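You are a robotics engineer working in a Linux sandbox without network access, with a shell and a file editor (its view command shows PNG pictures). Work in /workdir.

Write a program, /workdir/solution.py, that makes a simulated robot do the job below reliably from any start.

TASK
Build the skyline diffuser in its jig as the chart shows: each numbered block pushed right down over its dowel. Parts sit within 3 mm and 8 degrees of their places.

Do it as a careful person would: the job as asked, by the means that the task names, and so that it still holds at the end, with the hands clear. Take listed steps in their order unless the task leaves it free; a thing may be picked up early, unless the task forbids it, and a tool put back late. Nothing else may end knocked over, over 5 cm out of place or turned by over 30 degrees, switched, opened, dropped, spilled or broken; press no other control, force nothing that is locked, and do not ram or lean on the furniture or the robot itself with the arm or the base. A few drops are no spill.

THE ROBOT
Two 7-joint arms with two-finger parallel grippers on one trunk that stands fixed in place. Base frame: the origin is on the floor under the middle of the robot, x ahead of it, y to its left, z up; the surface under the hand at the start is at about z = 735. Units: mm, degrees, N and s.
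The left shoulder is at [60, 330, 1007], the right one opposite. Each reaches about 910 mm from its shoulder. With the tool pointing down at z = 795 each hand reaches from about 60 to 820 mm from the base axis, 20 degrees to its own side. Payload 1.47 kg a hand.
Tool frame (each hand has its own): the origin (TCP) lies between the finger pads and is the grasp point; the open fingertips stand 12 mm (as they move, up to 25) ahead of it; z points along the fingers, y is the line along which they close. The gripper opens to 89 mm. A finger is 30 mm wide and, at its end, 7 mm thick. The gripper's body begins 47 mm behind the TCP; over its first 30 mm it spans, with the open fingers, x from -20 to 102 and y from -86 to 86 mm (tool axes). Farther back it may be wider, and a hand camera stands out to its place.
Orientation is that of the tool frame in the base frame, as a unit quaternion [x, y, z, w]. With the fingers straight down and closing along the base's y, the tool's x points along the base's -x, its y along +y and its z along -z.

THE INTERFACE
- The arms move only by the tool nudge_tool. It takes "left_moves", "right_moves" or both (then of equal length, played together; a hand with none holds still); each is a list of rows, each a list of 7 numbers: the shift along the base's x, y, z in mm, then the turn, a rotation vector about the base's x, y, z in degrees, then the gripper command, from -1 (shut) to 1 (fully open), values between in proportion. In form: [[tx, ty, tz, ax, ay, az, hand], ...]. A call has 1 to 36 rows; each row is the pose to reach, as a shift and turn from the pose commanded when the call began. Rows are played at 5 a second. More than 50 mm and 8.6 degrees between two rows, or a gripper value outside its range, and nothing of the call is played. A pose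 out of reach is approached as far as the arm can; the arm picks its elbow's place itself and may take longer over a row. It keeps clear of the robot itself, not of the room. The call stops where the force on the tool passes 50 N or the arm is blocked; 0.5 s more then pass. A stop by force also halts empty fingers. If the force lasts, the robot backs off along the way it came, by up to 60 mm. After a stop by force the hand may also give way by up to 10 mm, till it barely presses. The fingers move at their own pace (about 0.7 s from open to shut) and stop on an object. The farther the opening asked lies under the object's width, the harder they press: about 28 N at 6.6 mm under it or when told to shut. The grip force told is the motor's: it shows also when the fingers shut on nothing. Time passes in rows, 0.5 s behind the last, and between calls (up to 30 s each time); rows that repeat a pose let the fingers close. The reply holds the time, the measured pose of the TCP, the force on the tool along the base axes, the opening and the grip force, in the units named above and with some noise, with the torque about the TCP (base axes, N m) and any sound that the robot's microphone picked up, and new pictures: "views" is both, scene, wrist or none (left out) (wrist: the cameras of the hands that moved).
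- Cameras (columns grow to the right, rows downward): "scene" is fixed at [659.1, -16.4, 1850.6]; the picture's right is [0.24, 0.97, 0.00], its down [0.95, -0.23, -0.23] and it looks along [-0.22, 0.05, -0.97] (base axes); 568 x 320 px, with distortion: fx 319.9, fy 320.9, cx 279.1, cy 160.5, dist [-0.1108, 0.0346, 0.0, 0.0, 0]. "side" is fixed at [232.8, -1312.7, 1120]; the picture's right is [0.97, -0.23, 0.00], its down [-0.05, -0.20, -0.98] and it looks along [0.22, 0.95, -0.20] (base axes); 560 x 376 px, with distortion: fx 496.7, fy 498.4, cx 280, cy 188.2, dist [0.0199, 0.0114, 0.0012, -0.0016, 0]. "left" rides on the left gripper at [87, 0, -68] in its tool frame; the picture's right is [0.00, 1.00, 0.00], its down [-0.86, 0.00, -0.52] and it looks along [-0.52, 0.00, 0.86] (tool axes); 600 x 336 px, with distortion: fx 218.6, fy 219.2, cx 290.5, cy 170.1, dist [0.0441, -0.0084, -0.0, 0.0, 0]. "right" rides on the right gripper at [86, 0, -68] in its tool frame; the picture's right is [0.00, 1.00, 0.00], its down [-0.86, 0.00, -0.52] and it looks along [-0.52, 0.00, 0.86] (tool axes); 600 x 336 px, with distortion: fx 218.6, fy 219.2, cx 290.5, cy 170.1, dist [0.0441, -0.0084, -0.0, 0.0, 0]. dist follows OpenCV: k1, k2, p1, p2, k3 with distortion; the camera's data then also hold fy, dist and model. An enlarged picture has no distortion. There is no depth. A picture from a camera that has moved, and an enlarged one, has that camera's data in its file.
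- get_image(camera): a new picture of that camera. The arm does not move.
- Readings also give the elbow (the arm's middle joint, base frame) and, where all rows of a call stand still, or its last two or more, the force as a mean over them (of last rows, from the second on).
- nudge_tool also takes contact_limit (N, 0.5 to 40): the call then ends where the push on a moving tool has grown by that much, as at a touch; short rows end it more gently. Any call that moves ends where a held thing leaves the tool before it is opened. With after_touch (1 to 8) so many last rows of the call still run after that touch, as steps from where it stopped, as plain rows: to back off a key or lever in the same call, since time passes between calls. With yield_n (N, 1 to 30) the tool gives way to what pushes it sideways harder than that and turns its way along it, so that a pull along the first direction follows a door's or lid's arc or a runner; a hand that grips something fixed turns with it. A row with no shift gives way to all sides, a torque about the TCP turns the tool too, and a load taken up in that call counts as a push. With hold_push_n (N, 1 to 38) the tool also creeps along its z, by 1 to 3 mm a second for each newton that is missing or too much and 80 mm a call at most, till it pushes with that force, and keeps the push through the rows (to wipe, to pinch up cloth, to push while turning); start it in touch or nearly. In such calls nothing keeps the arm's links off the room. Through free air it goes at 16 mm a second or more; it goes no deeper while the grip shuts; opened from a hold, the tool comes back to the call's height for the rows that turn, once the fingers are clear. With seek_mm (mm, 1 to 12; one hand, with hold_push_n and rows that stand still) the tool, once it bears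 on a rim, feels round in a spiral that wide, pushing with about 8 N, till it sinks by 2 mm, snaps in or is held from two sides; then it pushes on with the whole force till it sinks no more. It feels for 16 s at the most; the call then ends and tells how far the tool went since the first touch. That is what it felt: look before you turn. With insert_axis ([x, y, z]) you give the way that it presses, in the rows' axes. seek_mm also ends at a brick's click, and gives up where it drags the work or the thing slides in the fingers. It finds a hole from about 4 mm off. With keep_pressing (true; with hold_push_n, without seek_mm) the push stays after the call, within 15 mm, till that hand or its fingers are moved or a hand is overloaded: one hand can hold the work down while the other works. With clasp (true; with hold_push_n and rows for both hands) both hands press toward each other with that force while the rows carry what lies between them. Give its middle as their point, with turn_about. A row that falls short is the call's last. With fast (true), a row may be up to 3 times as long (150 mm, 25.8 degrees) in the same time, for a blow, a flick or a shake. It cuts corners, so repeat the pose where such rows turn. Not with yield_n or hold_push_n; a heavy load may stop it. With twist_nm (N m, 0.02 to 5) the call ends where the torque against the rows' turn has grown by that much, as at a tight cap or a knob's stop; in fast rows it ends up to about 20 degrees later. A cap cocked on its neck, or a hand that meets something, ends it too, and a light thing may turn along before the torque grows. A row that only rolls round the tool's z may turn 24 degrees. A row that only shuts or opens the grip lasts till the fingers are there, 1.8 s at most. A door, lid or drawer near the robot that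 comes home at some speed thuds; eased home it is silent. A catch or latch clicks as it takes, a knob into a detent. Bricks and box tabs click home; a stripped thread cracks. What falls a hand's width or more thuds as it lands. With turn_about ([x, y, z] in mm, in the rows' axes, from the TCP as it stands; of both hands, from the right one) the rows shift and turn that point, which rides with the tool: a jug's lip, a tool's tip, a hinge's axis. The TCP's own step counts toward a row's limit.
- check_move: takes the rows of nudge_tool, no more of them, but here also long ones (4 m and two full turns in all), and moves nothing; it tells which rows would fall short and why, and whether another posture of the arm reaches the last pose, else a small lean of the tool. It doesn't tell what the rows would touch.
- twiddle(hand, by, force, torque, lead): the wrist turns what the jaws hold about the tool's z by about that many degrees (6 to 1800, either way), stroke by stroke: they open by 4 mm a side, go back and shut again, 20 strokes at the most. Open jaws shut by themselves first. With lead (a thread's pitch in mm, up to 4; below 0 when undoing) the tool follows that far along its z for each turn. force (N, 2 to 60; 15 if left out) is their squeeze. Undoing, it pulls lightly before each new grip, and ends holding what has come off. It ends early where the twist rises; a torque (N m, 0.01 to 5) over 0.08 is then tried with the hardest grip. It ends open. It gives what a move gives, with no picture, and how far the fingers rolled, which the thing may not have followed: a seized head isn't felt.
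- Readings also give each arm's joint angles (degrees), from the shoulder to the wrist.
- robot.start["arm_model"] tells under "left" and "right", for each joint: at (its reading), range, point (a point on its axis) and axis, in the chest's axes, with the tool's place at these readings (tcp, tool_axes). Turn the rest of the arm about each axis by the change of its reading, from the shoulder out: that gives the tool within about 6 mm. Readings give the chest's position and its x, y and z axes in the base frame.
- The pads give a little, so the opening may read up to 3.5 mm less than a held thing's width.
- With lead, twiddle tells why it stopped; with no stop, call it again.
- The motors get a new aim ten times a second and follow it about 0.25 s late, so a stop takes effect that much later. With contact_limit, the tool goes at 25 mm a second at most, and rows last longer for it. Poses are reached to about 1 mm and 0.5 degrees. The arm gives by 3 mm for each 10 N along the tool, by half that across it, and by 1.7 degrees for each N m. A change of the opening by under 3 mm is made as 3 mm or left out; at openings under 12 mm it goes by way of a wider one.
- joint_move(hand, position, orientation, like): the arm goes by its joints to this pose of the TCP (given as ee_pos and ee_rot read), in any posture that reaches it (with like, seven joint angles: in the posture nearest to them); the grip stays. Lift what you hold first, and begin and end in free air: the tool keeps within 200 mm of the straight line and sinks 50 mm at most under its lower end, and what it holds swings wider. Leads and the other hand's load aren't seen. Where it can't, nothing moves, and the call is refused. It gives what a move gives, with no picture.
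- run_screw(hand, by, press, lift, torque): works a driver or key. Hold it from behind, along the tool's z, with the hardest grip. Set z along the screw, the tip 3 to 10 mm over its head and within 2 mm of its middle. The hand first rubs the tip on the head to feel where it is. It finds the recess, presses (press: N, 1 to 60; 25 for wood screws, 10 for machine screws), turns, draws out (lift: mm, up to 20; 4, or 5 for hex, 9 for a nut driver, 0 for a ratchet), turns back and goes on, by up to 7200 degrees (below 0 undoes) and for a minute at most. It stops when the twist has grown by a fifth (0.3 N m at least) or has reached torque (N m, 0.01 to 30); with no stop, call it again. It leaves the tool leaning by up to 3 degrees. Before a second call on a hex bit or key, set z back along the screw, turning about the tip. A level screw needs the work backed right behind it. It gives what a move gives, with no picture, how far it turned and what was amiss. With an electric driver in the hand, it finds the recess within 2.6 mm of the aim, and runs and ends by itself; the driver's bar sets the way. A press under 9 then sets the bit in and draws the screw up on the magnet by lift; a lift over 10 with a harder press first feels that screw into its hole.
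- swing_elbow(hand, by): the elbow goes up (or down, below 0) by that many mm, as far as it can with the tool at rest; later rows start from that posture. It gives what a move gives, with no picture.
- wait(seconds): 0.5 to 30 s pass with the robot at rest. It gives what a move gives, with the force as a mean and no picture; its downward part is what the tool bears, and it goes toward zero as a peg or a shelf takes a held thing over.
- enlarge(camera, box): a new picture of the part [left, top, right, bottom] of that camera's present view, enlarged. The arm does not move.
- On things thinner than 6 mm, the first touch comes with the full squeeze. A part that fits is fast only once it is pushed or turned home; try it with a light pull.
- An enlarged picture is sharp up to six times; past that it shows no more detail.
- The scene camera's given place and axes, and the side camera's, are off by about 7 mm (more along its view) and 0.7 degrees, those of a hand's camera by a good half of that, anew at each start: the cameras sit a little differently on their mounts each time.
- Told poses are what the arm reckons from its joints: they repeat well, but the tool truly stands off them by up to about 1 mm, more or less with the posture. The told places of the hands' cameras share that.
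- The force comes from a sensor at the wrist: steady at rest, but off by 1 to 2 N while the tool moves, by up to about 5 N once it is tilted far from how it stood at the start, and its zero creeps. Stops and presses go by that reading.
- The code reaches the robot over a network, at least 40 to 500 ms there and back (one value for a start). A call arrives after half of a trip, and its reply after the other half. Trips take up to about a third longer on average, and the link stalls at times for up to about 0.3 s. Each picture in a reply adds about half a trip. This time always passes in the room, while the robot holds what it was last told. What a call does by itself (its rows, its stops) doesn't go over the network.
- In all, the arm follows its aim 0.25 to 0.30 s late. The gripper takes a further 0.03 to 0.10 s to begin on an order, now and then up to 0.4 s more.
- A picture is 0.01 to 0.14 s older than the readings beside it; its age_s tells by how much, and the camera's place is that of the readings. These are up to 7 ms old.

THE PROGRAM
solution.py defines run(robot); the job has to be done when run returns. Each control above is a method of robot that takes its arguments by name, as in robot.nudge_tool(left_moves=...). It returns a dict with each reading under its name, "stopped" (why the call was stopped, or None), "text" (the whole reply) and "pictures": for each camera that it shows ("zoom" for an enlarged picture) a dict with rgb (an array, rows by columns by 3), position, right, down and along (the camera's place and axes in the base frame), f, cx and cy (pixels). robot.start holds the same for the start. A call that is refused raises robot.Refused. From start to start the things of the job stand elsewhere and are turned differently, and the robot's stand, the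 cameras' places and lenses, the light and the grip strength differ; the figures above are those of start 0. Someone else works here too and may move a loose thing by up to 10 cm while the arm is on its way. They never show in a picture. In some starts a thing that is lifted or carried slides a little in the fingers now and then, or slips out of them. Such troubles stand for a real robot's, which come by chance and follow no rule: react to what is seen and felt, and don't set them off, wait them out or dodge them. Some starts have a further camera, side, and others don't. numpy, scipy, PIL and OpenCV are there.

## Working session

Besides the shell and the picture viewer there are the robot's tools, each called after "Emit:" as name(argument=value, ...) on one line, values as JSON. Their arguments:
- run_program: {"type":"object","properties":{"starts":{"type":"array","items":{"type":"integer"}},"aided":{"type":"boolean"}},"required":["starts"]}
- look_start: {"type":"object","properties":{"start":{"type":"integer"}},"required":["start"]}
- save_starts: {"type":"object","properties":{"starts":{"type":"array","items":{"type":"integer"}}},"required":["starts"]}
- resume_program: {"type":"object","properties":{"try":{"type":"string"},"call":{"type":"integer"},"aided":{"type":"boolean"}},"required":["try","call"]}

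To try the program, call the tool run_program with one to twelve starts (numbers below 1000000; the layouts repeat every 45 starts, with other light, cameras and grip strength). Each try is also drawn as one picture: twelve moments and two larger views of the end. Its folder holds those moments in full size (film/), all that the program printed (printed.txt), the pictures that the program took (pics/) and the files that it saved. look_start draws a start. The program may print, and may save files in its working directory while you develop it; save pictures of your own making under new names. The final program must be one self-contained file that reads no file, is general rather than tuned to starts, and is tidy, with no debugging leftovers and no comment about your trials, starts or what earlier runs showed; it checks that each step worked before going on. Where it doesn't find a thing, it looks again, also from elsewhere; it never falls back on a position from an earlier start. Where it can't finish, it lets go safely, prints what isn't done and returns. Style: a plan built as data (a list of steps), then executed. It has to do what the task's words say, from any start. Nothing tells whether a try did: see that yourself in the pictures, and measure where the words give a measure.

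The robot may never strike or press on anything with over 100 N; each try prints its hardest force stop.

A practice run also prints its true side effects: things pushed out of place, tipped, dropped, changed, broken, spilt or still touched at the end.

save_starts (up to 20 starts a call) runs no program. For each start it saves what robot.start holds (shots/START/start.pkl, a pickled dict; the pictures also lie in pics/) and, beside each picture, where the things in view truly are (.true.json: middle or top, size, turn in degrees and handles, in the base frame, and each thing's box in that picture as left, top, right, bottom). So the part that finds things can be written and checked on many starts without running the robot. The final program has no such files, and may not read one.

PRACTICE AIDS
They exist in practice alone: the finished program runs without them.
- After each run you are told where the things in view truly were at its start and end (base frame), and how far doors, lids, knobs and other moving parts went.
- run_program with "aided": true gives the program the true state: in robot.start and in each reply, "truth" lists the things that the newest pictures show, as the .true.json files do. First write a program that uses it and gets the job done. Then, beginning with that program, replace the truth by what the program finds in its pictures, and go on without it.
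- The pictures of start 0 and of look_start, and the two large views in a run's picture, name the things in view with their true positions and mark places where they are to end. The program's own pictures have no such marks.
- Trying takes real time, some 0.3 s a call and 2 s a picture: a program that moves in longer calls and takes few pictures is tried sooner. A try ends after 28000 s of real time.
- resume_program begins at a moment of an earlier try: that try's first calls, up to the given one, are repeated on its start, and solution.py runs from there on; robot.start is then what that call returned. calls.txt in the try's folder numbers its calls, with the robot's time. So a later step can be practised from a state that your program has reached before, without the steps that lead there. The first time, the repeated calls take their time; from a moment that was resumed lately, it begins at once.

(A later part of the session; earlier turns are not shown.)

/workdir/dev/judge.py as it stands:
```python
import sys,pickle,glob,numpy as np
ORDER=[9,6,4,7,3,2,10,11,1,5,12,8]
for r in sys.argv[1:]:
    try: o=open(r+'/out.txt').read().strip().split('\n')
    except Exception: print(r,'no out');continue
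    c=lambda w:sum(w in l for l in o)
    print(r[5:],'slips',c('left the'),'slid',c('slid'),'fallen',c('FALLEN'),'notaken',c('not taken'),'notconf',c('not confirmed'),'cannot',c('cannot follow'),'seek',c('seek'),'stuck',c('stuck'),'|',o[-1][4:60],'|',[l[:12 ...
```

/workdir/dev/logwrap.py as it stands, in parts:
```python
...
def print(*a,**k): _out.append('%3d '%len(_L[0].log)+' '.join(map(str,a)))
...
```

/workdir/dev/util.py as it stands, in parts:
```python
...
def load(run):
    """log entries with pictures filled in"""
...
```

Emit:
run_program(starts=[126,131,133,135,136,137,138,139,140,141,142,143], aided=true)

```text
start 126: the program ran to its end; ended at 1131 s after 781 calls; force stops 0; side effects: none; picture: runs/026_start126/film.png
truly, at the start (base frame, mm): birch diffuser block middle [554.0, 286.0, 790.0], turned -80.0 degrees; birch diffuser block middle [415.0, 172.0, 750.0], turned -54.0 degrees; walnut diffuser block middle [461.0, 80.0, 785.0], turned 129.0 degrees; cherry diffuser block middle [424.0, -153.0, 755.0], turned 158.0 degrees; oak diffuser block middle [536.0, -231.0, 780.0], turned 56.0 degrees; oak diffuser block middle [393.0, -467.0, 760.0], turned -1.0 degrees; oak diffuser block middle [422.0, 259.0, 800.0], turned -175.0 degrees; walnut diffuser block middle [655.0, 156.0, 805.0], turned 176.0 degrees; cherry diffuser block middle [688.0, 26.0, 795.0], turned 86.0 degrees; birch diffuser block middle [654.0, -209.0, 770.0], turned 155.0 degrees; walnut diffuser block middle [538.0, -366.0, 765.0], turned 5.0 degrees; cherry diffuser block middle [583.0, -428.0, 775.0], turned -97.0 degrees; diffuser board middle [555.0, -70.0, 747.0], turned -90.0 degrees; diffuser chart middle [814.0, -293.0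, 868.0], turned -93.0 degrees
truly, at the end (base frame, mm): birch diffuser block middle [608.0, -7.0, 802.0], turned -90.0 degrees; birch diffuser block middle [525.0, -8.0, 762.0], turned -89.0 degrees; walnut diffuser block middle [524.0, -132.0, 797.0], turned -179.0 degrees; cherry diffuser block middle [566.0, -49.0, 767.0], turned -180.0 degrees; oak diffuser block middle [608.0, -132.0, 792.0], turned 92.0 degrees; oak diffuser block middle [566.0, -7.0, 772.0], turned 91.0 degrees; oak diffuser block middle [566.0, -132.0, 812.0], turned 1.0 degrees; walnut diffuser block middle [525.0, -91.0, 817.0], turned -180.0 degrees; cherry diffuser block middle [566.0, -91.0, 807.0], turned -179.0 degrees; birch diffuser block middle [524.0, -49.0, 782.0], turned -179.0 degrees; walnut diffuser block middle [608.0, -90.0, 777.0], turned 1.0 degrees; cherry diffuser block middle [608.0, -49.0, 787.0], turned -89.0 degrees
truly, parts that move: brown spares box inner wall turns from 90 (shut) to 0 (open) degrees: -0 at the start, -0 to -0 on the way, -0 at the end; brown spares box wall top turns from 90 (shut) to 0 (open) degrees: -0 at the start, -0 to -0 on the way, -0 at the end
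781   inspect 12 [-0.2  0.4 -0.1] -0.4
782 cpu 65 s, calls 782, test drops 0

start 131: the program ran to its end; ended at 664 s after 455 calls; force stops 0; side effects: none; picture: runs/026_start131/film.png
truly, at the start (base frame, mm): birch diffuser block middle [587.0, 299.0, 790.0], turned -116.0 degrees; birch diffuser block middle [575.0, 230.0, 750.0], turned -113.0 degrees; walnut diffuser block middle [424.0, 214.0, 785.0], turned 44.0 degrees; cherry diffuser block middle [430.0, -91.0, 755.0], turned 61.0 degrees; oak diffuser block middle [542.0, -338.0, 780.0], turned -119.0 degrees; oak diffuser block middle [509.0, -430.0, 760.0], turned -6.0 degrees; oak diffuser block middle [527.0, 382.0, 800.0], turned -19.0 degrees; walnut diffuser block middle [666.0, 248.0, 805.0], turned -123.0 degrees; cherry diffuser block middle [700.0, 113.0, 795.0], turned -88.0 degrees; birch diffuser block middle [642.0, -172.0, 770.0], turned -70.0 degrees; walnut diffuser block middle [587.0, -251.0, 765.0], turned 14.0 degrees; cherry diffuser block middle [699.0, -394.0, 775.0], turned 149.0 degrees; diffuser board middle [605.0, -20.0, 747.0], turned -90.0 degrees; diffuser chart middle [859.0, -236.0, 868.0], turned -91.0 degrees
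truly, at the end (base frame, mm): birch diffuser block middle [658.0, 42.0, 802.0], turned 180.0 degrees; birch diffuser block middle [575.0, 43.0, 762.0], turned -89.0 degrees; walnut diffuser block middle [575.0, -82.0, 797.0], turned 2.0 degrees; cherry diffuser block middle [616.0, 1.0, 767.0], turned 90.0 degrees; oak diffuser block middle [658.0, -82.0, 792.0], turned -89.0 degrees; oak diffuser block middle [616.0, 43.0, 772.0], turned 1.0 degrees; oak diffuser block middle [834.0, 405.0, 758.0], turned 167.0 degrees; walnut diffuser block middle [666.0, 248.0, 805.0], turned -123.0 degrees; cherry diffuser block middle [616.0, -41.0, 807.0], turned 180.0 degrees; birch diffuser block middle [575.0, 1.0, 782.0], turned -89.0 degrees; walnut diffuser block middle [658.0, -40.0, 777.0], turned 1.0 degrees; cherry diffuser block middle [658.0, 1.0, 787.0], turned -179.0 degrees
truly, parts that move: brown spares box inner wall turns from 90 (shut) to 0 (open) degrees: -0 at the start, -0 to -0 on the way, -0 at the end
456 Not done: seat block 11, seat block 12, check all blocks, take the hands away
456 cpu 46 s, calls 456, test drops 0

start 133: the program ran to its end; ended at 763 s after 507 calls; force stops 0; side effects: none; picture: runs/026_start133/film.png
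truly, at the start (base frame, mm): birch diffuser block middle [507.0, 249.0, 790.0], turned 2.0 degrees; birch diffuser block middle [403.0, 143.0, 750.0], turned -110.0 degrees; walnut diffuser block middle [503.0, 97.0, 785.0], turned -77.0 degrees; cherry diffuser block middle [394.0, -157.0, 755.0], turned -64.0 degrees; oak diffuser block middle [464.0, -327.0, 780.0], turned -69.0 degrees; oak diffuser block middle [535.0, -501.0, 760.0], turned 118.0 degrees; oak diffuser block middle [647.0, 238.0, 800.0], turned 16.0 degrees; walnut diffuser block middle [579.0, 212.0, 805.0], turned -97.0 degrees; cherry diffuser block middle [598.0, 94.0, 795.0], turned -7.0 degrees; birch diffuser block middle [618.0, -223.0, 770.0], turned 162.0 degrees; walnut diffuser block middle [548.0, -265.0, 765.0], turned 68.0 degrees; cherry diffuser block middle [604.0, -394.0, 775.0], turned 11.0 degrees; diffuser board middle [555.0, -70.0, 747.0], turned -90.0 degrees; diffuser chart middle [839.0, -286.0, 868.0], turned -91.0 degrees
truly, at the end (base frame, mm): birch diffuser block middle [608.0, -8.0, 802.0], turned 0.0 degrees; birch diffuser block middle [525.0, -7.0, 762.0], turned -90.0 degrees; walnut diffuser block middle [525.0, -132.0, 797.0], turned -90.0 degrees; cherry diffuser block middle [566.0, -49.0, 767.0], turned -90.0 degrees; oak diffuser block middle [608.0, -133.0, 792.0], turned 0.0 degrees; oak diffuser block middle [566.0, -8.0, 772.0], turned -178.0 degrees; oak diffuser block middle [566.0, -133.0, 812.0], turned -90.0 degrees; walnut diffuser block middle [524.0, -91.0, 817.0], turned -90.0 degrees; cherry diffuser block middle [566.0, -91.0, 807.0], turned -90.0 degrees; birch diffuser block middle [524.0, -49.0, 782.0], turned 180.0 degrees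; walnut diffuser block middle [608.0, -91.0, 777.0], turned 89.0 degrees; cherry diffuser block middle [608.0, -49.0, 787.0], turned 90.0 degrees
truly, parts that move: brown spares box inner wall turns from 90 (shut) to 0 (open) degrees: -0 at the start, -0 to -0 on the way, -0 at the end; brown spares box wall top turns from 90 (shut) to 0 (open) degrees: -0 at the start, -0 to -0 on the way, -0 at the end
507   inspect 12 [ 0.7 -1.2  1.9] -0.0
508 cpu 42 s, calls 508, test drops 0

start 135: the program ran to its end; ended at 1082 s after 747 calls; force stops 0; side effects: none; picture: runs/026_start135/film.png
truly, at the start (base frame, mm): birch diffuser block middle [476.0, 369.0, 790.0], turned -6.0 degrees; birch diffuser block middle [471.0, 213.0, 750.0], turned 107.0 degrees; walnut diffuser block middle [382.0, 168.0, 785.0], turned -100.0 degrees; cherry diffuser block middle [331.0, -96.0, 755.0], turned 148.0 degrees; oak diffuser block middle [400.0, -268.0, 780.0], turned -81.0 degrees; oak diffuser block middle [424.0, -439.0, 760.0], turned 97.0 degrees; oak diffuser block middle [559.0, 405.0, 800.0], turned -110.0 degrees; walnut diffuser block middle [548.0, 265.0, 805.0], turned 161.0 degrees; cherry diffuser block middle [548.0, 127.0, 795.0], turned -21.0 degrees; birch diffuser block middle [492.0, -203.0, 770.0], turned 145.0 degrees; walnut diffuser block middle [532.0, -320.0, 765.0], turned -53.0 degrees; cherry diffuser block middle [463.0, -329.0, 775.0], turned -90.0 degrees; diffuser board middle [505.0, -20.0, 747.0], turned -90.0 degrees; diffuser chart middle [755.0, -270.0, 868.0], turned -82.0 degrees; leaflet middle [791.0, 220.0, 868.0], turned 90.0 degrees
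truly, at the end (base frame, mm): birch diffuser block middle [558.0, 43.0, 802.0], turned -90.0 degrees; birch diffuser block middle [474.0, 43.0, 762.0], turned 91.0 degrees; walnut diffuser block middle [475.0, -82.0, 797.0], turned -89.0 degrees; cherry diffuser block middle [516.0, 1.0, 767.0], turned -179.0 degrees; oak diffuser block middle [558.0, -82.0, 792.0], turned -89.0 degrees; oak diffuser block middle [516.0, 43.0, 772.0], turned -179.0 degrees; oak diffuser block middle [559.0, 405.0, 800.0], turned -110.0 degrees; walnut diffuser block middle [548.0, 265.0, 805.0], turned 161.0 degrees; cherry diffuser block middle [728.0, 157.0, 758.0], turned 0.0 degrees; birch diffuser block middle [474.0, 2.0, 782.0], turned -179.0 degrees; walnut diffuser block middle [558.0, -40.0, 777.0], turned -89.0 degrees; cherry diffuser block middle [558.0, 2.0, 787.0], turned -89.0 degrees; binding post pack middle [440.0, -655.0, 746.0], turned -86.0 degrees
truly, parts that move: brown spares box inner wall turns from 90 (shut) to 0 (open) degrees: -0 at the start, -0 to -0 on the way, -0 at the end
748 Not done: seat block 10, seat block 11, seat block 12, check all blocks, take the hands away
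748 cpu 84 s, calls 748, test drops 0

start 136: the program ran to its end; ended at 921 s after 593 calls; force stops 0; side effects: none; picture: runs/026_start136/film.png
truly, at the start (base frame, mm): birch diffuser block middle [372.0, 197.0, 790.0], turned -72.0 degrees; birch diffuser block middle [467.0, 87.0, 750.0], turned -68.0 degrees; walnut diffuser block middle [336.0, -21.0, 785.0], turned 108.0 degrees; cherry diffuser block middle [482.0, -254.0, 755.0], turned 1.0 degrees; oak diffuser block middle [581.0, -253.0, 780.0], turned 179.0 degrees; oak diffuser block middle [333.0, -471.0, 760.0], turned -28.0 degrees; oak diffuser block middle [379.0, 278.0, 800.0], turned 31.0 degrees; walnut diffuser block middle [532.0, 149.0, 805.0], turned 83.0 degrees; cherry diffuser block middle [559.0, 29.0, 795.0], turned 12.0 degrees; birch diffuser block middle [522.0, -315.0, 770.0], turned -175.0 degrees; walnut diffuser block middle [587.0, -356.0, 765.0], turned 167.0 degrees; cherry diffuser block middle [519.0, -415.0, 775.0], turned 43.0 degrees; diffuser board middle [505.0, -120.0, 747.0], turned -90.0 degrees; leaflet middle [791.0, 120.0, 868.0], turned 90.0 degrees; diffuser chart middle [758.0, -371.0, 868.0], turned -95.0 degrees
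truly, at the end (base frame, mm): birch diffuser block middle [557.0, -58.0, 802.0], turned -89.0 degrees; birch diffuser block middle [474.0, -58.0, 762.0], turned -89.0 degrees; walnut diffuser block middle [475.0, -183.0, 797.0], turned 91.0 degrees; cherry diffuser block middle [516.0, -100.0, 767.0], turned 91.0 degrees; oak diffuser block middle [558.0, -183.0, 792.0], turned -179.0 degrees; oak diffuser block middle [516.0, -58.0, 772.0], turned 91.0 degrees; oak diffuser block middle [516.0, -183.0, 812.0], turned 1.0 degrees; walnut diffuser block middle [475.0, -142.0, 817.0], turned 90.0 degrees; cherry diffuser block middle [516.0, -141.0, 807.0], turned 1.0 degrees; birch diffuser block middle [474.0, -99.0, 782.0], turned -179.0 degrees; walnut diffuser block middle [557.0, -141.0, 777.0], turned -179.0 degrees; cherry diffuser block middle [558.0, -99.0, 787.0], turned 91.0 degrees
truly, parts that move: brown spares box inner wall turns from 90 (shut) to 0 (open) degrees: -0 at the start, -0 to -0 on the way, -0 at the end
593   inspect 12 [ 0.1 -1.4  0.6] -0.0
594 cpu 52 s, calls 594, test drops 0

start 137: the program ran to its end; ended at 541 s after 354 calls; force stops 0; side effects: none; picture: runs/026_start137/film.png
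truly, at the start (base frame, mm): birch diffuser block middle [670.0, 458.0, 790.0], turned 3.0 degrees; birch diffuser block middle [676.0, 258.0, 750.0], turned 130.0 degrees; walnut diffuser block middle [557.0, 147.0, 785.0], turned -113.0 degrees; cherry diffuser block middle [592.0, -147.0, 755.0], turned 23.0 degrees; oak diffuser block middle [613.0, -238.0, 780.0], turned -30.0 degrees; oak diffuser block middle [614.0, -327.0, 760.0], turned 20.0 degrees; oak diffuser block middle [737.0, 406.0, 800.0], turned 168.0 degrees; walnut diffuser block middle [778.0, 300.0, 805.0], turned -32.0 degrees; cherry diffuser block middle [751.0, 215.0, 795.0], turned -178.0 degrees; birch diffuser block middle [744.0, -112.0, 770.0], turned 166.0 degrees; walnut diffuser block middle [758.0, -229.0, 765.0], turned 168.0 degrees; cherry diffuser block middle [759.0, -307.0, 775.0], turned -120.0 degrees; diffuser board middle [705.0, 30.0, 747.0], turned -90.0 degrees
truly, at the end (base frame, mm): birch diffuser block middle [757.0, 92.0, 802.0], turned 0.0 degrees; birch diffuser block middle [674.0, 92.0, 762.0], turned 90.0 degrees; walnut diffuser block middle [674.0, -32.0, 797.0], turned -180.0 degrees; cherry diffuser block middle [715.0, 50.0, 767.0], turned -90.0 degrees; oak diffuser block middle [757.0, -32.0, 792.0], turned 0.0 degrees; oak diffuser block middle [716.0, 92.0, 772.0], turned 91.0 degrees; oak diffuser block middle [716.0, -33.0, 812.0], turned 90.0 degrees; walnut diffuser block middle [673.0, 9.0, 817.0], turned 0.0 degrees; cherry diffuser block middle [715.0, 9.0, 807.0], turned 180.0 degrees; birch diffuser block middle [674.0, 51.0, 782.0], turned 180.0 degrees; walnut diffuser block middle [757.0, 9.0, 777.0], turned 180.0 degrees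; cherry diffuser block middle [757.0, 51.0, 787.0], turned -90.0 degrees
truly, parts that move: brown spares box inner wall turns from 90 (shut) to 0 (open) degrees: -0 at the start, -0 to -0 on the way, -0 at the end
354   inspect 12 [-1.2 -2.8  0.4] -0.0
355 cpu 25 s, calls 355, test drops 0

start 138: the program ran to its end; ended at 941 s after 600 calls; force stops 0; side effects: none; picture: runs/026_start138/film.png
truly, at the start (base frame, mm): birch diffuser block middle [676.0, 357.0, 790.0], turned -89.0 degrees; birch diffuser block middle [523.0, 220.0, 750.0], turned -122.0 degrees; walnut diffuser block middle [560.0, 121.0, 785.0], turned -73.0 degrees; cherry diffuser block middle [612.0, -167.0, 755.0], turned 25.0 degrees; oak diffuser block middle [653.0, -285.0, 780.0], turned -107.0 degrees; oak diffuser block middle [599.0, -372.0, 760.0], turned 3.0 degrees; oak diffuser block middle [774.0, 279.0, 800.0], turned -37.0 degrees; walnut diffuser block middle [717.0, 194.0, 805.0], turned -79.0 degrees; cherry diffuser block middle [795.0, 99.0, 795.0], turned 11.0 degrees; birch diffuser block middle [697.0, -160.0, 770.0], turned -153.0 degrees; walnut diffuser block middle [720.0, -241.0, 765.0], turned 6.0 degrees; cherry diffuser block middle [699.0, -356.0, 775.0], turned 53.0 degrees; diffuser board middle [655.0, -20.0, 747.0], turned -90.0 degrees
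truly, at the end (base frame, mm): birch diffuser block middle [880.0, 398.0, 758.0], turned -89.0 degrees; birch diffuser block middle [625.0, 42.0, 762.0], turned -90.0 degrees; walnut diffuser block middle [625.0, -82.0, 797.0], turned -90.0 degrees; cherry diffuser block middle [666.0, 2.0, 767.0], turned 1.0 degrees; oak diffuser block middle [708.0, -82.0, 792.0], turned -90.0 degrees; oak diffuser block middle [666.0, 43.0, 772.0], turned 0.0 degrees; oak diffuser block middle [774.0, 279.0, 800.0], turned -37.0 degrees; walnut diffuser block middle [717.0, 194.0, 805.0], turned -79.0 degrees; cherry diffuser block middle [795.0, 99.0, 795.0], turned 11.0 degrees; birch diffuser block middle [625.0, 1.0, 782.0], turned -180.0 degrees; walnut diffuser block middle [708.0, -40.0, 777.0], turned 1.0 degrees; cherry diffuser block middle [708.0, 1.0, 787.0], turned 90.0 degrees
truly, parts that move: brown spares box inner wall turns from 90 (shut) to 0 (open) degrees: -0 at the start, -0 to -0 on the way, -0 at the end
601 Not done: seat block 9, seat block 10, seat block 11, seat block 12, check all blocks, take the hands away
601 cpu 58 s, calls 601, test drops 0

start 139: the program ran to its end; ended at 669 s after 431 calls; force stops 0; side effects: none; picture: runs/026_start139/film.png
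truly, at the start (base frame, mm): birch diffuser block middle [390.0, 123.0, 790.0], turned -60.0 degrees; birch diffuser block middle [476.0, 125.0, 750.0], turned -91.0 degrees; walnut diffuser block middle [392.0, 37.0, 785.0], turned 38.0 degrees; cherry diffuser block middle [460.0, -328.0, 755.0], turned -57.0 degrees; oak diffuser block middle [563.0, -284.0, 780.0], turned -160.0 degrees; oak diffuser block middle [532.0, -495.0, 760.0], turned 18.0 degrees; oak diffuser block middle [619.0, 263.0, 800.0], turned -136.0 degrees; walnut diffuser block middle [566.0, 153.0, 805.0], turned -91.0 degrees; cherry diffuser block middle [548.0, 85.0, 795.0], turned 58.0 degrees; birch diffuser block middle [655.0, -291.0, 770.0], turned -12.0 degrees; walnut diffuser block middle [640.0, -363.0, 765.0], turned 118.0 degrees; cherry diffuser block middle [571.0, -415.0, 775.0], turned -104.0 degrees; diffuser board middle [555.0, -120.0, 747.0], turned -90.0 degrees
truly, at the end (base frame, mm): birch diffuser block middle [608.0, -57.0, 802.0], turned -89.0 degrees; birch diffuser block middle [524.0, -57.0, 762.0], turned -90.0 degrees; walnut diffuser block middle [524.0, -182.0, 797.0], turned 1.0 degrees; cherry diffuser block middle [566.0, -98.0, 767.0], turned -89.0 degrees; oak diffuser block middle [608.0, -181.0, 792.0], turned -89.0 degrees; oak diffuser block middle [566.0, -57.0, 772.0], turned 91.0 degrees; oak diffuser block middle [566.0, -182.0, 812.0], turned -180.0 degrees; walnut diffuser block middle [524.0, -140.0, 817.0], turned -90.0 degrees; cherry diffuser block middle [566.0, -140.0, 807.0], turned 91.0 degrees; birch diffuser block middle [524.0, -98.0, 782.0], turned 1.0 degrees; walnut diffuser block middle [608.0, -140.0, 777.0],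 turned 91.0 degrees; cherry diffuser block middle [607.0, -98.0, 787.0], turned -89.0 degrees
truly, parts that move: brown spares box inner wall turns from 90 (shut) to 0 (open) degrees: -0 at the start, -0 to -0 on the way, -0 at the end
431   inspect 12 [-0.1  0.3  0.6] -0.4
432 cpu 39 s, calls 432, test drops 0

start 140: the program ran to its end; ended at 566 s after 332 calls; force stops 0; side effects: none; picture: runs/026_start140/film.png
truly, at the start (base frame, mm): birch diffuser block middle [439.0, 153.0, 790.0], turned 1.0 degrees; birch diffuser block middle [538.0, 106.0, 750.0], turned 22.0 degrees; walnut diffuser block middle [481.0, 24.0, 785.0], turned -77.0 degrees; cherry diffuser block middle [457.0, -222.0, 755.0], turned -82.0 degrees; oak diffuser block middle [530.0, -370.0, 780.0], turned -89.0 degrees; oak diffuser block middle [457.0, -469.0, 760.0], turned -90.0 degrees; oak diffuser block middle [711.0, 191.0, 800.0], turned 17.0 degrees; walnut diffuser block middle [746.0, 118.0, 805.0], turned -106.0 degrees; cherry diffuser block middle [665.0, 51.0, 795.0], turned 89.0 degrees; birch diffuser block middle [598.0, -258.0, 770.0], turned 156.0 degrees; walnut diffuser block middle [710.0, -320.0, 765.0], turned -70.0 degrees; cherry diffuser block middle [696.0, -439.0, 775.0], turned -34.0 degrees; diffuser board middle [605.0, -120.0, 747.0], turned -90.0 degrees
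truly, at the end (base frame, mm): birch diffuser block middle [658.0, -57.0, 802.0], turned 1.0 degrees; birch diffuser block middle [574.0, -58.0, 762.0], turned 1.0 degrees; walnut diffuser block middle [574.0, -182.0, 797.0], turned -89.0 degrees; cherry diffuser block middle [616.0, -99.0, 767.0], turned -89.0 degrees; oak diffuser block middle [658.0, -183.0, 792.0], turned -88.0 degrees; oak diffuser block middle [616.0, -57.0, 772.0], turned 1.0 degrees; oak diffuser block middle [616.0, -182.0, 812.0], turned 91.0 degrees; walnut diffuser block middle [574.0, -141.0, 817.0], turned -90.0 degrees; cherry diffuser block middle [615.0, -140.0, 807.0], turned 91.0 degrees; birch diffuser block middle [575.0, -100.0, 782.0], turned -179.0 degrees; walnut diffuser block middle [658.0, -140.0, 777.0], turned -89.0 degrees; cherry diffuser block middle [658.0, -100.0, 787.0], turned 1.0 degrees
332   inspect 12 [-1.  -0.9 -0.2] -0.2
333 cpu 29 s, calls 333, test drops 0

start 141: the program ran to its end; ended at 885 s after 508 calls; force stops 0; side effects: none; picture: runs/026_start141/film.png
truly, at the start (base frame, mm): birch diffuser block middle [464.0, 238.0, 790.0], turned 87.0 degrees; birch diffuser block middle [446.0, 166.0, 750.0], turned 4.0 degrees; walnut diffuser block middle [437.0, 77.0, 785.0], turned -67.0 degrees; cherry diffuser block middle [415.0, -194.0, 755.0], turned -23.0 degrees; oak diffuser block middle [452.0, -306.0, 780.0], turned -129.0 degrees; oak diffuser block middle [526.0, -471.0, 760.0], turned 12.0 degrees; oak diffuser block middle [628.0, 255.0, 800.0], turned -173.0 degrees; walnut diffuser block middle [615.0, 171.0, 805.0], turned -104.0 degrees; cherry diffuser block middle [579.0, 68.0, 795.0],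 turned 166.0 degrees; birch diffuser block middle [520.0, -248.0, 770.0], turned -173.0 degrees; walnut diffuser block middle [584.0, -299.0, 765.0], turned -78.0 degrees; cherry diffuser block middle [607.0, -420.0, 775.0], turned -132.0 degrees; diffuser board middle [555.0, -70.0, 747.0], turned -90.0 degrees; diffuser chart middle [800.0, -308.0, 868.0], turned -87.0 degrees
truly, at the end (base frame, mm): birch diffuser block middle [608.0, -8.0, 802.0], turned 90.0 degrees; birch diffuser block middle [525.0, -8.0, 762.0], turned 0.0 degrees; walnut diffuser block middle [525.0, -133.0, 797.0], turned -90.0 degrees; cherry diffuser block middle [566.0, -50.0, 767.0], turned 0.0 degrees; oak diffuser block middle [608.0, -133.0, 792.0], turned -90.0 degrees; oak diffuser block middle [566.0, -8.0, 772.0], turned 91.0 degrees; oak diffuser block middle [566.0, -133.0, 812.0], turned -90.0 degrees; walnut diffuser block middle [524.0, -91.0, 817.0], turned -90.0 degrees; cherry diffuser block middle [566.0, -91.0, 807.0], turned -180.0 degrees; birch diffuser block middle [524.0, -49.0, 782.0], turned -180.0 degrees; walnut diffuser block middle [608.0, -91.0, 777.0], turned -90.0 degrees; cherry diffuser block middle [608.0, -49.0, 787.0], turned -89.0 degrees
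truly, parts that move: brown spares box inner wall turns from 90 (shut) to 0 (open) degrees: -0 at the start, -0 to -0 on the way, -0 at the end
508   inspect 12 [ 1.4 -0.8  0.6] -0.2
509 cpu 40 s, calls 509, test drops 0

start 142: the program ran to its end; ended at 722 s after 364 calls; force stops 0; side effects: none; picture: runs/026_start142/film.png
truly, at the start (base frame, mm): birch diffuser block middle [450.0, 235.0, 790.0], turned 104.0 degrees; birch diffuser block middle [487.0, 106.0, 750.0], turned 66.0 degrees; walnut diffuser block middle [462.0, -11.0, 785.0], turned -90.0 degrees; cherry diffuser block middle [587.0, -204.0, 755.0], turned -13.0 degrees; oak diffuser block middle [466.0, -225.0, 780.0], turned -8.0 degrees; oak diffuser block middle [659.0, -356.0, 760.0], turned -148.0 degrees; oak diffuser block middle [594.0, 212.0, 800.0], turned 136.0 degrees; walnut diffuser block middle [618.0, 124.0, 805.0], turned 164.0 degrees; cherry diffuser block middle [699.0, 168.0, 795.0], turned -80.0 degrees; birch diffuser block middle [682.0, -213.0, 770.0], turned -89.0 degrees; walnut diffuser block middle [573.0, -341.0, 765.0], turned -110.0 degrees; cherry diffuser block middle [658.0, -439.0, 775.0], turned -69.0 degrees; diffuser chart middle [848.0, -326.0, 868.0], turned -100.0 degrees; diffuser board middle [605.0, -70.0, 747.0], turned -90.0 degrees
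truly, at the end (base frame, mm): birch diffuser block middle [657.0, -7.0, 802.0], turned 91.0 degrees; birch diffuser block middle [575.0, -7.0, 762.0], turned 91.0 degrees; walnut diffuser block middle [575.0, -132.0, 797.0], turned -90.0 degrees; cherry diffuser block middle [616.0, -48.0, 767.0], turned 1.0 degrees; oak diffuser block middle [658.0, -132.0, 792.0], turned 1.0 degrees; oak diffuser block middle [616.0, -7.0, 772.0], turned 1.0 degrees; oak diffuser block middle [616.0, -132.0, 812.0], turned 91.0 degrees; walnut diffuser block middle [574.0, -90.0, 817.0], turned -179.0 degrees; cherry diffuser block middle [616.0, -90.0, 807.0], turned -179.0 degrees; birch diffuser block middle [575.0, -48.0, 782.0], turned -89.0 degrees; walnut diffuser block middle [658.0, -90.0, 777.0], turned -89.0 degrees; cherry diffuser block middle [658.0, -48.0, 787.0], turned 1.0 degrees
truly, parts that move: brown spares box inner wall turns from 90 (shut) to 0 (open) degrees: -0 at the start, -0 to -0 on the way, -0 at the end
364   inspect 12 [-0.3 -0.   2.1] 0.3
365 cpu 32 s, calls 365, test drops 0

start 143: the program ran to its end; ended at 890 s after 494 calls; force stops 0; side effects: none; picture: runs/026_start143/film.png
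truly, at the start (base frame, mm): birch diffuser block middle [611.0, 135.0, 790.0], turned 7.0 degrees; birch diffuser block middle [425.0, 53.0, 750.0], turned -71.0 degrees; walnut diffuser block middle [502.0, -17.0, 785.0], turned -46.0 degrees; cherry diffuser block middle [456.0, -249.0, 755.0], turned -170.0 degrees; oak diffuser block middle [594.0, -320.0, 780.0], turned -127.0 degrees; oak diffuser block middle [525.0, -579.0, 760.0], turned -144.0 degrees; oak diffuser block middle [471.0, 151.0, 800.0], turned 15.0 degrees; walnut diffuser block middle [673.0, 43.0, 805.0], turned -81.0 degrees; cherry diffuser block middle [602.0, 29.0, 795.0], turned 42.0 degrees; birch diffuser block middle [747.0, -244.0, 770.0], turned -65.0 degrees; walnut diffuser block middle [615.0, -432.0, 765.0], turned 179.0 degrees; cherry diffuser block middle [663.0, -518.0, 775.0], turned -136.0 degrees; diffuser board middle [605.0, -170.0, 747.0], turned -90.0 degrees
truly, at the end (base frame, mm): birch diffuser block middle [658.0, -107.0, 802.0], turned 90.0 degrees; birch diffuser block middle [575.0, -107.0, 762.0], turned -90.0 degrees; walnut diffuser block middle [575.0, -232.0, 797.0], turned -90.0 degrees; cherry diffuser block middle [616.0, -148.0, 767.0], turned -180.0 degrees; oak diffuser block middle [658.0, -232.0, 792.0], turned -90.0 degrees; oak diffuser block middle [616.0, -107.0, 772.0], turned -90.0 degrees; oak diffuser block middle [616.0, -232.0, 812.0], turned 0.0 degrees; walnut diffuser block middle [574.0, -190.0, 817.0], turned -90.0 degrees; cherry diffuser block middle [616.0, -190.0, 807.0], turned 0.0 degrees; birch diffuser block middle [574.0, -148.0, 782.0], turned -90.0 degrees; walnut diffuser block middle [658.0, -190.0, 777.0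], turned -180.0 degrees; cherry diffuser block middle [658.0, -148.0, 787.0], turned -90.0 degrees
truly, parts that move: brown spares box inner wall turns from 90 (shut) to 0 (open) degrees: -0 at the start, -0 to -0 on the way, -0 at the end; brown spares box wall top turns from 90 (shut) to 0 (open) degrees: -0 at the start, -0 to -0 on the way, -0 at the end; brown spares box left front ear turns from 90 (shut) to 0 (open) degrees: -0 at the start, -0 to -0 on the way, -0 at the end
494   inspect 12 [0.4 0.7 0.2] 0.1
495 cpu 52 s, calls 495, test drops 0
```

```bash
cd /workdir; python3 dev/judge.py runs/026_* | cut -c1-150; for r in 131 135 138; do echo == $r; grep -v "is off by\|unwind\|as known\|inspect" runs/026_start$r/out.txt | grep -A22 -m1 "TOPPLE\|Block 11" | cut -c1-160; done; grep -h "dragged to" runs/026_*/out.txt | wc -l
```

```text
026_start126 slips 3 slid 2 fallen 6 notaken 0 notconf 4 cannot 0 seek 1 stuck 0 | cpu 65 s, calls 782, test drops 0 | []
026_start131 slips 0 slid 1 fallen 4 notaken 0 notconf 0 cannot 0 seek 0 stuck 0 | cpu 46 s, calls 456, test drops 0 | ['367 Could not seat block 11: 
026_start133 slips 0 slid 3 fallen 3 notaken 0 notconf 2 cannot 0 seek 3 stuck 0 | cpu 42 s, calls 508, test drops 0 | []
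026_start135 slips 0 slid 0 fallen 9 notaken 0 notconf 1 cannot 0 seek 0 stuck 0 | cpu 84 s, calls 748, test drops 0 | ['659 Could not seat block 10: 
026_start136 slips 0 slid 0 fallen 4 notaken 0 notconf 2 cannot 0 seek 0 stuck 0 | cpu 52 s, calls 594, test drops 0 | []
026_start137 slips 1 slid 2 fallen 1 notaken 0 notconf 0 cannot 0 seek 0 stuck 0 | cpu 25 s, calls 355, test drops 0 | []
026_start138 slips 0 slid 0 fallen 8 notaken 0 notconf 0 cannot 0 seek 0 stuck 0 | cpu 58 s, calls 601, test drops 0 | ['509 Could not seat block 9: n
026_start139 slips 2 slid 3 fallen 1 notaken 0 notconf 0 cannot 0 seek 0 stuck 1 | cpu 39 s, calls 432, test drops 0 | []
026_start140 slips 2 slid 1 fallen 0 notaken 0 notconf 0 cannot 0 seek 1 stuck 0 | cpu 29 s, calls 333, test drops 0 | []
026_start141 slips 0 slid 1 fallen 3 notaken 0 notconf 2 cannot 0 seek 0 stuck 0 | cpu 40 s, calls 509, test drops 0 | []
026_start142 slips 0 slid 1 fallen 1 notaken 0 notconf 1 cannot 0 seek 0 stuck 0 | cpu 32 s, calls 365, test drops 0 | []
026_start143 slips 4 slid 3 fallen 2 notaken 0 notconf 0 cannot 0 seek 1 stuck 0 | cpu 52 s, calls 495, test drops 0 | []
== 131
212 TEST TOPPLE 10 [780. 142. 844.]
251 FALLEN [10]
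263   fit 10 [780.6 140.6 757. ] [-0.95 -0.32 -0.05] up [-1.   -0.02 -0.05] shares 0.96 0.00 -0.01
263   truth 10 [780.0, 142.0, 757.0] yaw -72.0 tilt 92 ERR [ 0.6 -1.4 -2. ] lean 90
263 move 10 left cost 17 lean 15>15 from [781. 141. 755.] [-0.9 -0.3  0. ] to [505. 177. 755.] [-1.  0.  0.]
275 move 10 right cost 19 lean 30>60 from [505. 177. 755.] [-1.  0.  0.] to [505. 177. 795.] [0. 0. 1.]
286   slid [ 0.5 -0.9  1.4] 0.0
290 move 10 left cost 3 lean 15>15 from [506. 178. 795.] [0. 0. 1.] to [617. -39. 807.] [0. 0. 1.]
308 move 11 left cost 17 lean 15>15 from [527. 381. 800.] [0. 0. 1.] to [618. -81. 812.] [0. 0. 1.]
318 TEST TOPPLE 11 [816. 401. 859.]
358 FALLEN [11]
367   fit 11 [841.  364.8 756.6] [ 0.6 -0.8 -0. ] up [ 0.37 -0.93 -0.  ] shares 0.65 0.01 0.21
367   truth 11 [834.0, 405.0, 758.0] yaw 167.0 tilt 90 ERR [  7.  -40.2  -1.4] lean 90
367 Could not seat block 11: no way was found to bring block 11 to its dowel
401 FALLEN [11]
410   fit 11 [841.4 364.6 756.6] [ 0.6 -0.8 -0. ] up [ 0.93  0.37 -0.  ] shares 0.65 0.01 0.21
410   truth 11 [834.0, 405.0, 758.0] yaw 167.0 tilt 90 ERR [  7.4 -40.4  -1.4] lean 90
410 Could not seat block 11: no way was found to bring block 11 to its dowel
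445 FALLEN [11]
454   fit 11 [841.8 365.  756.6] [ 0.6 -0.8 -0. ] up [-0.36  0.93 -0.  ] shares 0.65 0.01 0.21
454   truth 11 [834.0, 405.0, 758.0] yaw 167.0 tilt 90 ERR [  7.8 -40.   -1.4] lean 90
454 Could not seat block 11: no way was found to bring block 11 to its dowel
456 Not done: seat block 11, seat block 12, check all blocks, take the hands away
== 135
240 TEST TOPPLE 10 [685. 177. 824.]
280 FALLEN [10]
292   fit 10 [703.  187.3 756.6] [-0.86 -0.5  -0.01] up [-0.   -1.   -0.01] shares 0.95 0.00 0.00
292   truth 10 [701.0, 187.0, 758.0] yaw -159.0 tilt 90 ERR [ 2.   0.3 -3. ] lean 90
292   MEANS (2, True, False)
292 DRAG 10 left cost 24 lean 20>20 from [703. 187. 755.] [-0.9 -0.5  0. ] to [429. 192. 755.] [-0.9 -0.5  0. ]
295   touch [0.3 0.3 0.8]
307   dragged to [-1.7 -0.2 -0.6]
345 FALLEN [10]
366   fit 10 [425.4 192.3 753.6] [-0.87 -0.49 -0.01] up [-0.    1.   -0.01] shares 0.91 0.01 -0.06
366   truth 10 [424.0, 192.0, 755.0] yaw -151.0 tilt 90 ERR [1.4 0.3 0. ] lean 90
366 move 10 right cost 20 lean 45>45 from [425. 192. 755.] [-0.9 -0.5  0. ] to [429. 192. 795.] [0. 0. 1.]
380   not confirmed 10
393 move 10 left cost 1 lean 0>0 from [430. 192. 795.] [0. 0. 1.] to [516. -40. 807.] [0. 0. 1.]
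403 TEST TOPPLE 10 [695. 155. 824.]
442 FALLEN [10]
451   fit 10 [720.  156.9 758.2] [-1.   -0.1  -0.02] up [ 0.07 -1.   -0.02] shares 0.93 0.01 0.05
451   truth 10 [719.0, 156.0, 758.0] yaw 5.0 tilt 90 ERR [1.  0.9 0.2] lean 91
451   MEANS (2, True, False)
451 DRAG 10 left cost 26 lean 20>20 from [720. 157. 758.] [-1.  -0.1 -0. ] to [429. 192. 758.] [-1.  -0.1 -0. ]
454   touch [ 0.  -0.3  0.2]
457   dragged to [243.1 -30.2 -23.4]
493 FALLEN [10]
== 138
199 TEST TOPPLE 9 [859. 400. 844.]
238 FALLEN [9]
250   fit 9 [863.8 399.7 756.5] [-1.    0.01 -0.01] up [ 0.12  0.99 -0.01] shares 0.90 0.01 -0.05
250   truth 9 [862.0, 401.0, 758.0] yaw -90.0 tilt 90 ERR [ 1.8 -1.3 -1.5] lean 91
250   MEANS (2, True, False)
250 DRAG 9 left cost 38 lean 45>45 from [864. 400. 756.] [-1.  0. -0.] to [522. 356. 758.] [-1.  0. -0.]
253   touch [0.6 0.3 1.2]
256   dragged to [294.4  38.7 -25.4]
292 FALLEN [9]
302   fit 9 [870.3 399.9 757. ] [-1.    0.03 -0.01] up [ 0.1   0.99 -0.01] shares 0.89 0.01 -0.06
302   truth 9 [869.0, 400.0, 758.0] yaw -91.0 tilt 90 ERR [ 1.3 -0.1 -1. ] lean 91
302   MEANS (2, True, False)
302 DRAG 9 left cost 39 lean 45>45 from [870. 400. 757.] [-1.  0. -0.] to [522. 356. 758.] [-1.  0. -0.]
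305   touch [0.3 0.4 1.4]
308   dragged to [301.5  38.4 -23.5]
345 FALLEN [9]
354   fit 9 [880.4 398.9 756.4] [-1.   -0.01 -0.02] up [-0.99  0.12 -0.02] shares 0.87 0.01 -0.05
354   truth 9 [879.0, 399.0, 758.0] yaw -88.0 tilt 90 ERR [ 1.4 -0.1 -1.6] lean 91
354   MEANS (2, True, False)
354 DRAG 9 left cost 43 lean 60>60 from [880. 399. 756.] [-1. -0. -0.] to [522. 356. 758.] [-1. -0. -0.]
357   touch [0.1 0.2 2.1]
360   dragged to [309.2  37.3 -16.8]
397 FALLEN [9]
14
```

```bash
cd /workdir; cat > tmp/t23.py <<'EOF'
import pickle,sys,numpy as np
np.set_printoptions(suppress=True,precision=1,linewidth=220)
for run,a,b in [(135,294,299),(135,453,457),(138,252,256),(138,304,308),(138,356,360)]:
    L=pickle.load(open(f'runs/026_start{run}/log.pkl','rb'));print('==',run)
    for i in range(a,b):
        n,kw,r=L[i]
        if n!='nudge_tool': continue
        rows=kw['left_moves']
        print(i,len(rows),np.array(rows[-1][:3]),{k:v for k,v in kw.items() if 'moves' not in k and k!='views' and k!='insert_axis'},'t',r['t'],r['left_ee_pos'],'F',r['left_ft_force'],r['left_torque'],str(r['stopped'])[:40])
EOF
python3 tmp/t23.py; grep -h -B1 -A2 "DRAG" runs/026_*/out.txt | grep "DRAG\|dragged\|touch" | cut -c1-130
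```

```text
== 135
294 26 [  7.4  26.3 -85.3] {'contact_limit': 4} t 448.8 [661.5, 167.8, 804.4] F [-0.1, -0.1, 1.1] [0.05, 0.03, 0.03] stopped in row 24 (left hand): the force
295 12 [0. 0. 0.] {'hold_push_n': 8} t 451.8 [661.3, 166.0, 803.9] F [-2.4, -0.2, 8.0] [-0.03, 0.09, 0.03] None
296 5 [-24.8   2.2   0. ] {'hold_push_n': 8} t 453.4 [639.7, 168.5, 803.4] F [3.1, -0.2, 7.9] [0.02, -0.05, 0.02] None
297 6 [-28.1   0.2   0. ] {'hold_push_n': 8} t 455.2 [611.8, 168.9, 803.2] F [3.2, -0.7, 7.9] [0.01, -0.04, 0.05] None
298 6 [-25.2   0.2   0. ] {'hold_push_n': 8} t 457.1 [587.0, 168.6, 802.9] F [3.2, -0.4, 8.3] [-0.02, -0.02, 0.02] None
== 135
453 26 [ 19.7  18.8 -85.3] {'contact_limit': 4} t 675.0 [674.0, 154.2, 806.0] F [0.3, -0.2, 1.4] [0.07, 0.11, 0.04] stopped in row 24 (left hand): the force
454 12 [0. 0. 0.] {'hold_push_n': 8} t 678.0 [673.9, 153.9, 803.4] F [-1.6, 0.5, 8.4] [0.07, 0.17, 0.05] None
455 5 [-24.2   3.3   0. ] {'hold_push_n': 8} t 679.6 [649.0, 158.1, 796.7] F [0.6, -0.7, 0.7] [0.1, 0.1, 0.05] None
456 5 [-23.6   2.    0. ] {'hold_push_n': 8} t 681.2 [625.7, 159.7, 781.8] F [0.3, -0.3, 0.5] [0.06, 0.07, 0.04] None
== 138
252 26 [ 51.6 -23.5 -66.8] {'contact_limit': 4} t 403.5 [812.7, 406.0, 805.1] F [-0.9, 0.1, 0.6] [-0.02, -0.13, 0.05] stopped in row 24 (left hand): the force
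253 12 [0. 0. 0.] {'hold_push_n': 8} t 406.6 [813.2, 405.8, 803.2] F [-2.2, -0.1, 7.6] [-0.07, -0.09, -0.04] None
254 6 [-24.9  -3.    0. ] {'hold_push_n': 8} t 408.5 [786.8, 402.5, 795.2] F [-1.3, 0.6, 0.2] [-0.06, -0.11, 0.0] None
255 5 [-23.   -2.9   0. ] {'hold_push_n': 8} t 410.2 [764.8, 400.2, 780.0] F [-0.7, 0.5, 0.3] [-0.04, -0.05, -0.01] None
== 138
304 26 [ 56.4   5.4 -66.8] {'contact_limit': 4} t 486.0 [818.3, 403.0, 805.9] F [-1.2, 0.8, -0.2] [-0.06, -0.17, -0.08] stopped in row 24 (left hand): the force
305 12 [0. 0. 0.] {'hold_push_n': 8} t 489.1 [819.5, 402.5, 803.6] F [-1.7, 1.1, 7.5] [-0.16, -0.12, -0.16] None
306 5 [-24.4  -2.5   0. ] {'hold_push_n': 8} t 490.8 [794.0, 400.6, 796.6] F [-1.7, 1.4, 3.4] [-0.1, -0.05, -0.11] None
307 5 [-22.2  -3.6   0. ] {'hold_push_n': 8} t 492.5 [771.4, 396.7, 781.6] F [-0.9, 1.0, -0.4] [-0.11, -0.13, -0.12] None
== 138
356 27 [ 63.  -29.  -50.2] {'contact_limit': 4} t 566.6 [822.3, 406.8, 803.0] F [-0.9, 1.5, 0.2] [-0.13, -0.1, -0.12] stopped in row 25 (left hand): the force
357 12 [0. 0. 0.] {'hold_push_n': 8} t 569.7 [822.8, 406.8, 802.7] F [-2.6, 1.1, 8.6] [-0.17, -0.12, -0.15] None
358 5 [-24.4  -2.9   0. ] {'hold_push_n': 8} t 571.4 [798.4, 404.8, 799.0] F [-1.9, 1.5, 7.0] [-0.09, -0.11, -0.08] None
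359 5 [-23.9  -3.8   0. ] {'hold_push_n': 8} t 573.1 [773.1, 400.6, 785.9] F [-0.9, 1.0, -0.1] [-0.09, -0.08, -0.07] None
280 DRAG 10 left cost 35 lean 45>45 from [775. 134. 755.] [-0.9 -0.5  0. ] to [469. 137. 755.] [-0.9 -0.5  0. ]
283   touch [0.6 0.5 1.9]
287   dragged to [234.8   1.  -13.4]
292 DRAG 10 left cost 24 lean 20>20 from [703. 187. 755.] [-0.9 -0.5  0. ] to [429. 192. 755.] [-0.9 -0.5  0. ]
295   touch [0.3 0.3 0.8]
307   dragged to [-1.7 -0.2 -0.6]
451 DRAG 10 left cost 26 lean 20>20 from [720. 157. 758.] [-1.  -0.1 -0. ] to [429. 192. 758.] [-1.  -0.1 -0. ]
454   touch [ 0.  -0.3  0.2]
457   dragged to [243.1 -30.2 -23.4]
502 DRAG 10 left cost 34 lean 45>45 from [728. 155. 758.] [-1.  -0.1 -0. ] to [429. 192. 758.] [-1.  -0.1 -0. ]
505   touch [ 0.2 -0.   0.2]
509   dragged to [230.9 -29.  -27.3]
556 DRAG 10 right cost 35 lean 45>45 from [720. 156. 757.] [-1. -0. -0.] to [429. 192. 759.] [-1. -0. -0.]
560   touch [0.1 0.5 1.6]
563   dragged to [243.6 -30.8 -25.1]
607 DRAG 10 right cost 37 lean 60>60 from [729. 158. 757.] [-1.  0. -0.] to [429. 192. 760.] [-1.  0. -0.]
611   touch [0.1 1.2 3.1]
614   dragged to [253.2 -27.9 -18. ]
312 DRAG 12 left cost 11 lean 0>0 from [696. 286. 755.] [-0.9 -0.5  0. ] to [504. 277. 755.] [-0.9 -0.5  0. ]
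315   touch [-0.3  0.5  0.2]
324   dragged to [-0.4  0.3 -1.2]
470 DRAG 12 left cost 11 lean 0>0 from [705. 150. 755.] [-1.   0.1  0. ] to [506. 164. 755.] [-1.   0.1  0. ]
473   touch [ 0.2 -0.2  0.1]
482   dragged to [-0.  -0.1 -1.2]
250 DRAG 9 left cost 38 lean 45>45 from [864. 400. 756.] [-1.  0. -0.] to [522. 356. 758.] [-1.  0. -0.]
253   touch [0.6 0.3 1.2]
256   dragged to [294.4  38.7 -25.4]
302 DRAG 9 left cost 39 lean 45>45 from [870. 400. 757.] [-1.  0. -0.] to [522. 356. 758.] [-1.  0. -0.]
305   touch [0.3 0.4 1.4]
308   dragged to [301.5  38.4 -23.5]
354 DRAG 9 left cost 43 lean 60>60 from [880. 399. 756.] [-1. -0. -0.] to [522. 356. 758.] [-1. -0. -0.]
357   touch [0.1 0.2 2.1]
360   dragged to [309.2  37.3 -16.8]
406 DRAG 9 left cost 44 lean 60>60 from [881. 398. 757.] [-1. -0. -0.] to [522. 356. 758.] [-1. -0. -0.]
409   touch [ 0.4 -0.2  1.9]
412   dragged to [310.1  35.8 -17.7]
458 DRAG 9 left cost 58 lean 60>60 from [883. 399. 757.] [-1.  0. -0.] to [522. 356. 758.] [-1.  0. -0.]
461   touch [0.1 0.1 1.6]
464   dragged to [311.1  36.7 -17.9]
366 DRAG 11 left cost 20 lean 45>45 from [775. 236. 760.] [ 0.9 -0.3  0.1] to [597. 255. 764.] [ 0.9 -0.3  0.1]
369   touch [ 0.4 -0.   2.7]
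378   dragged to [ 0.5 -0.2 -4.1]
```

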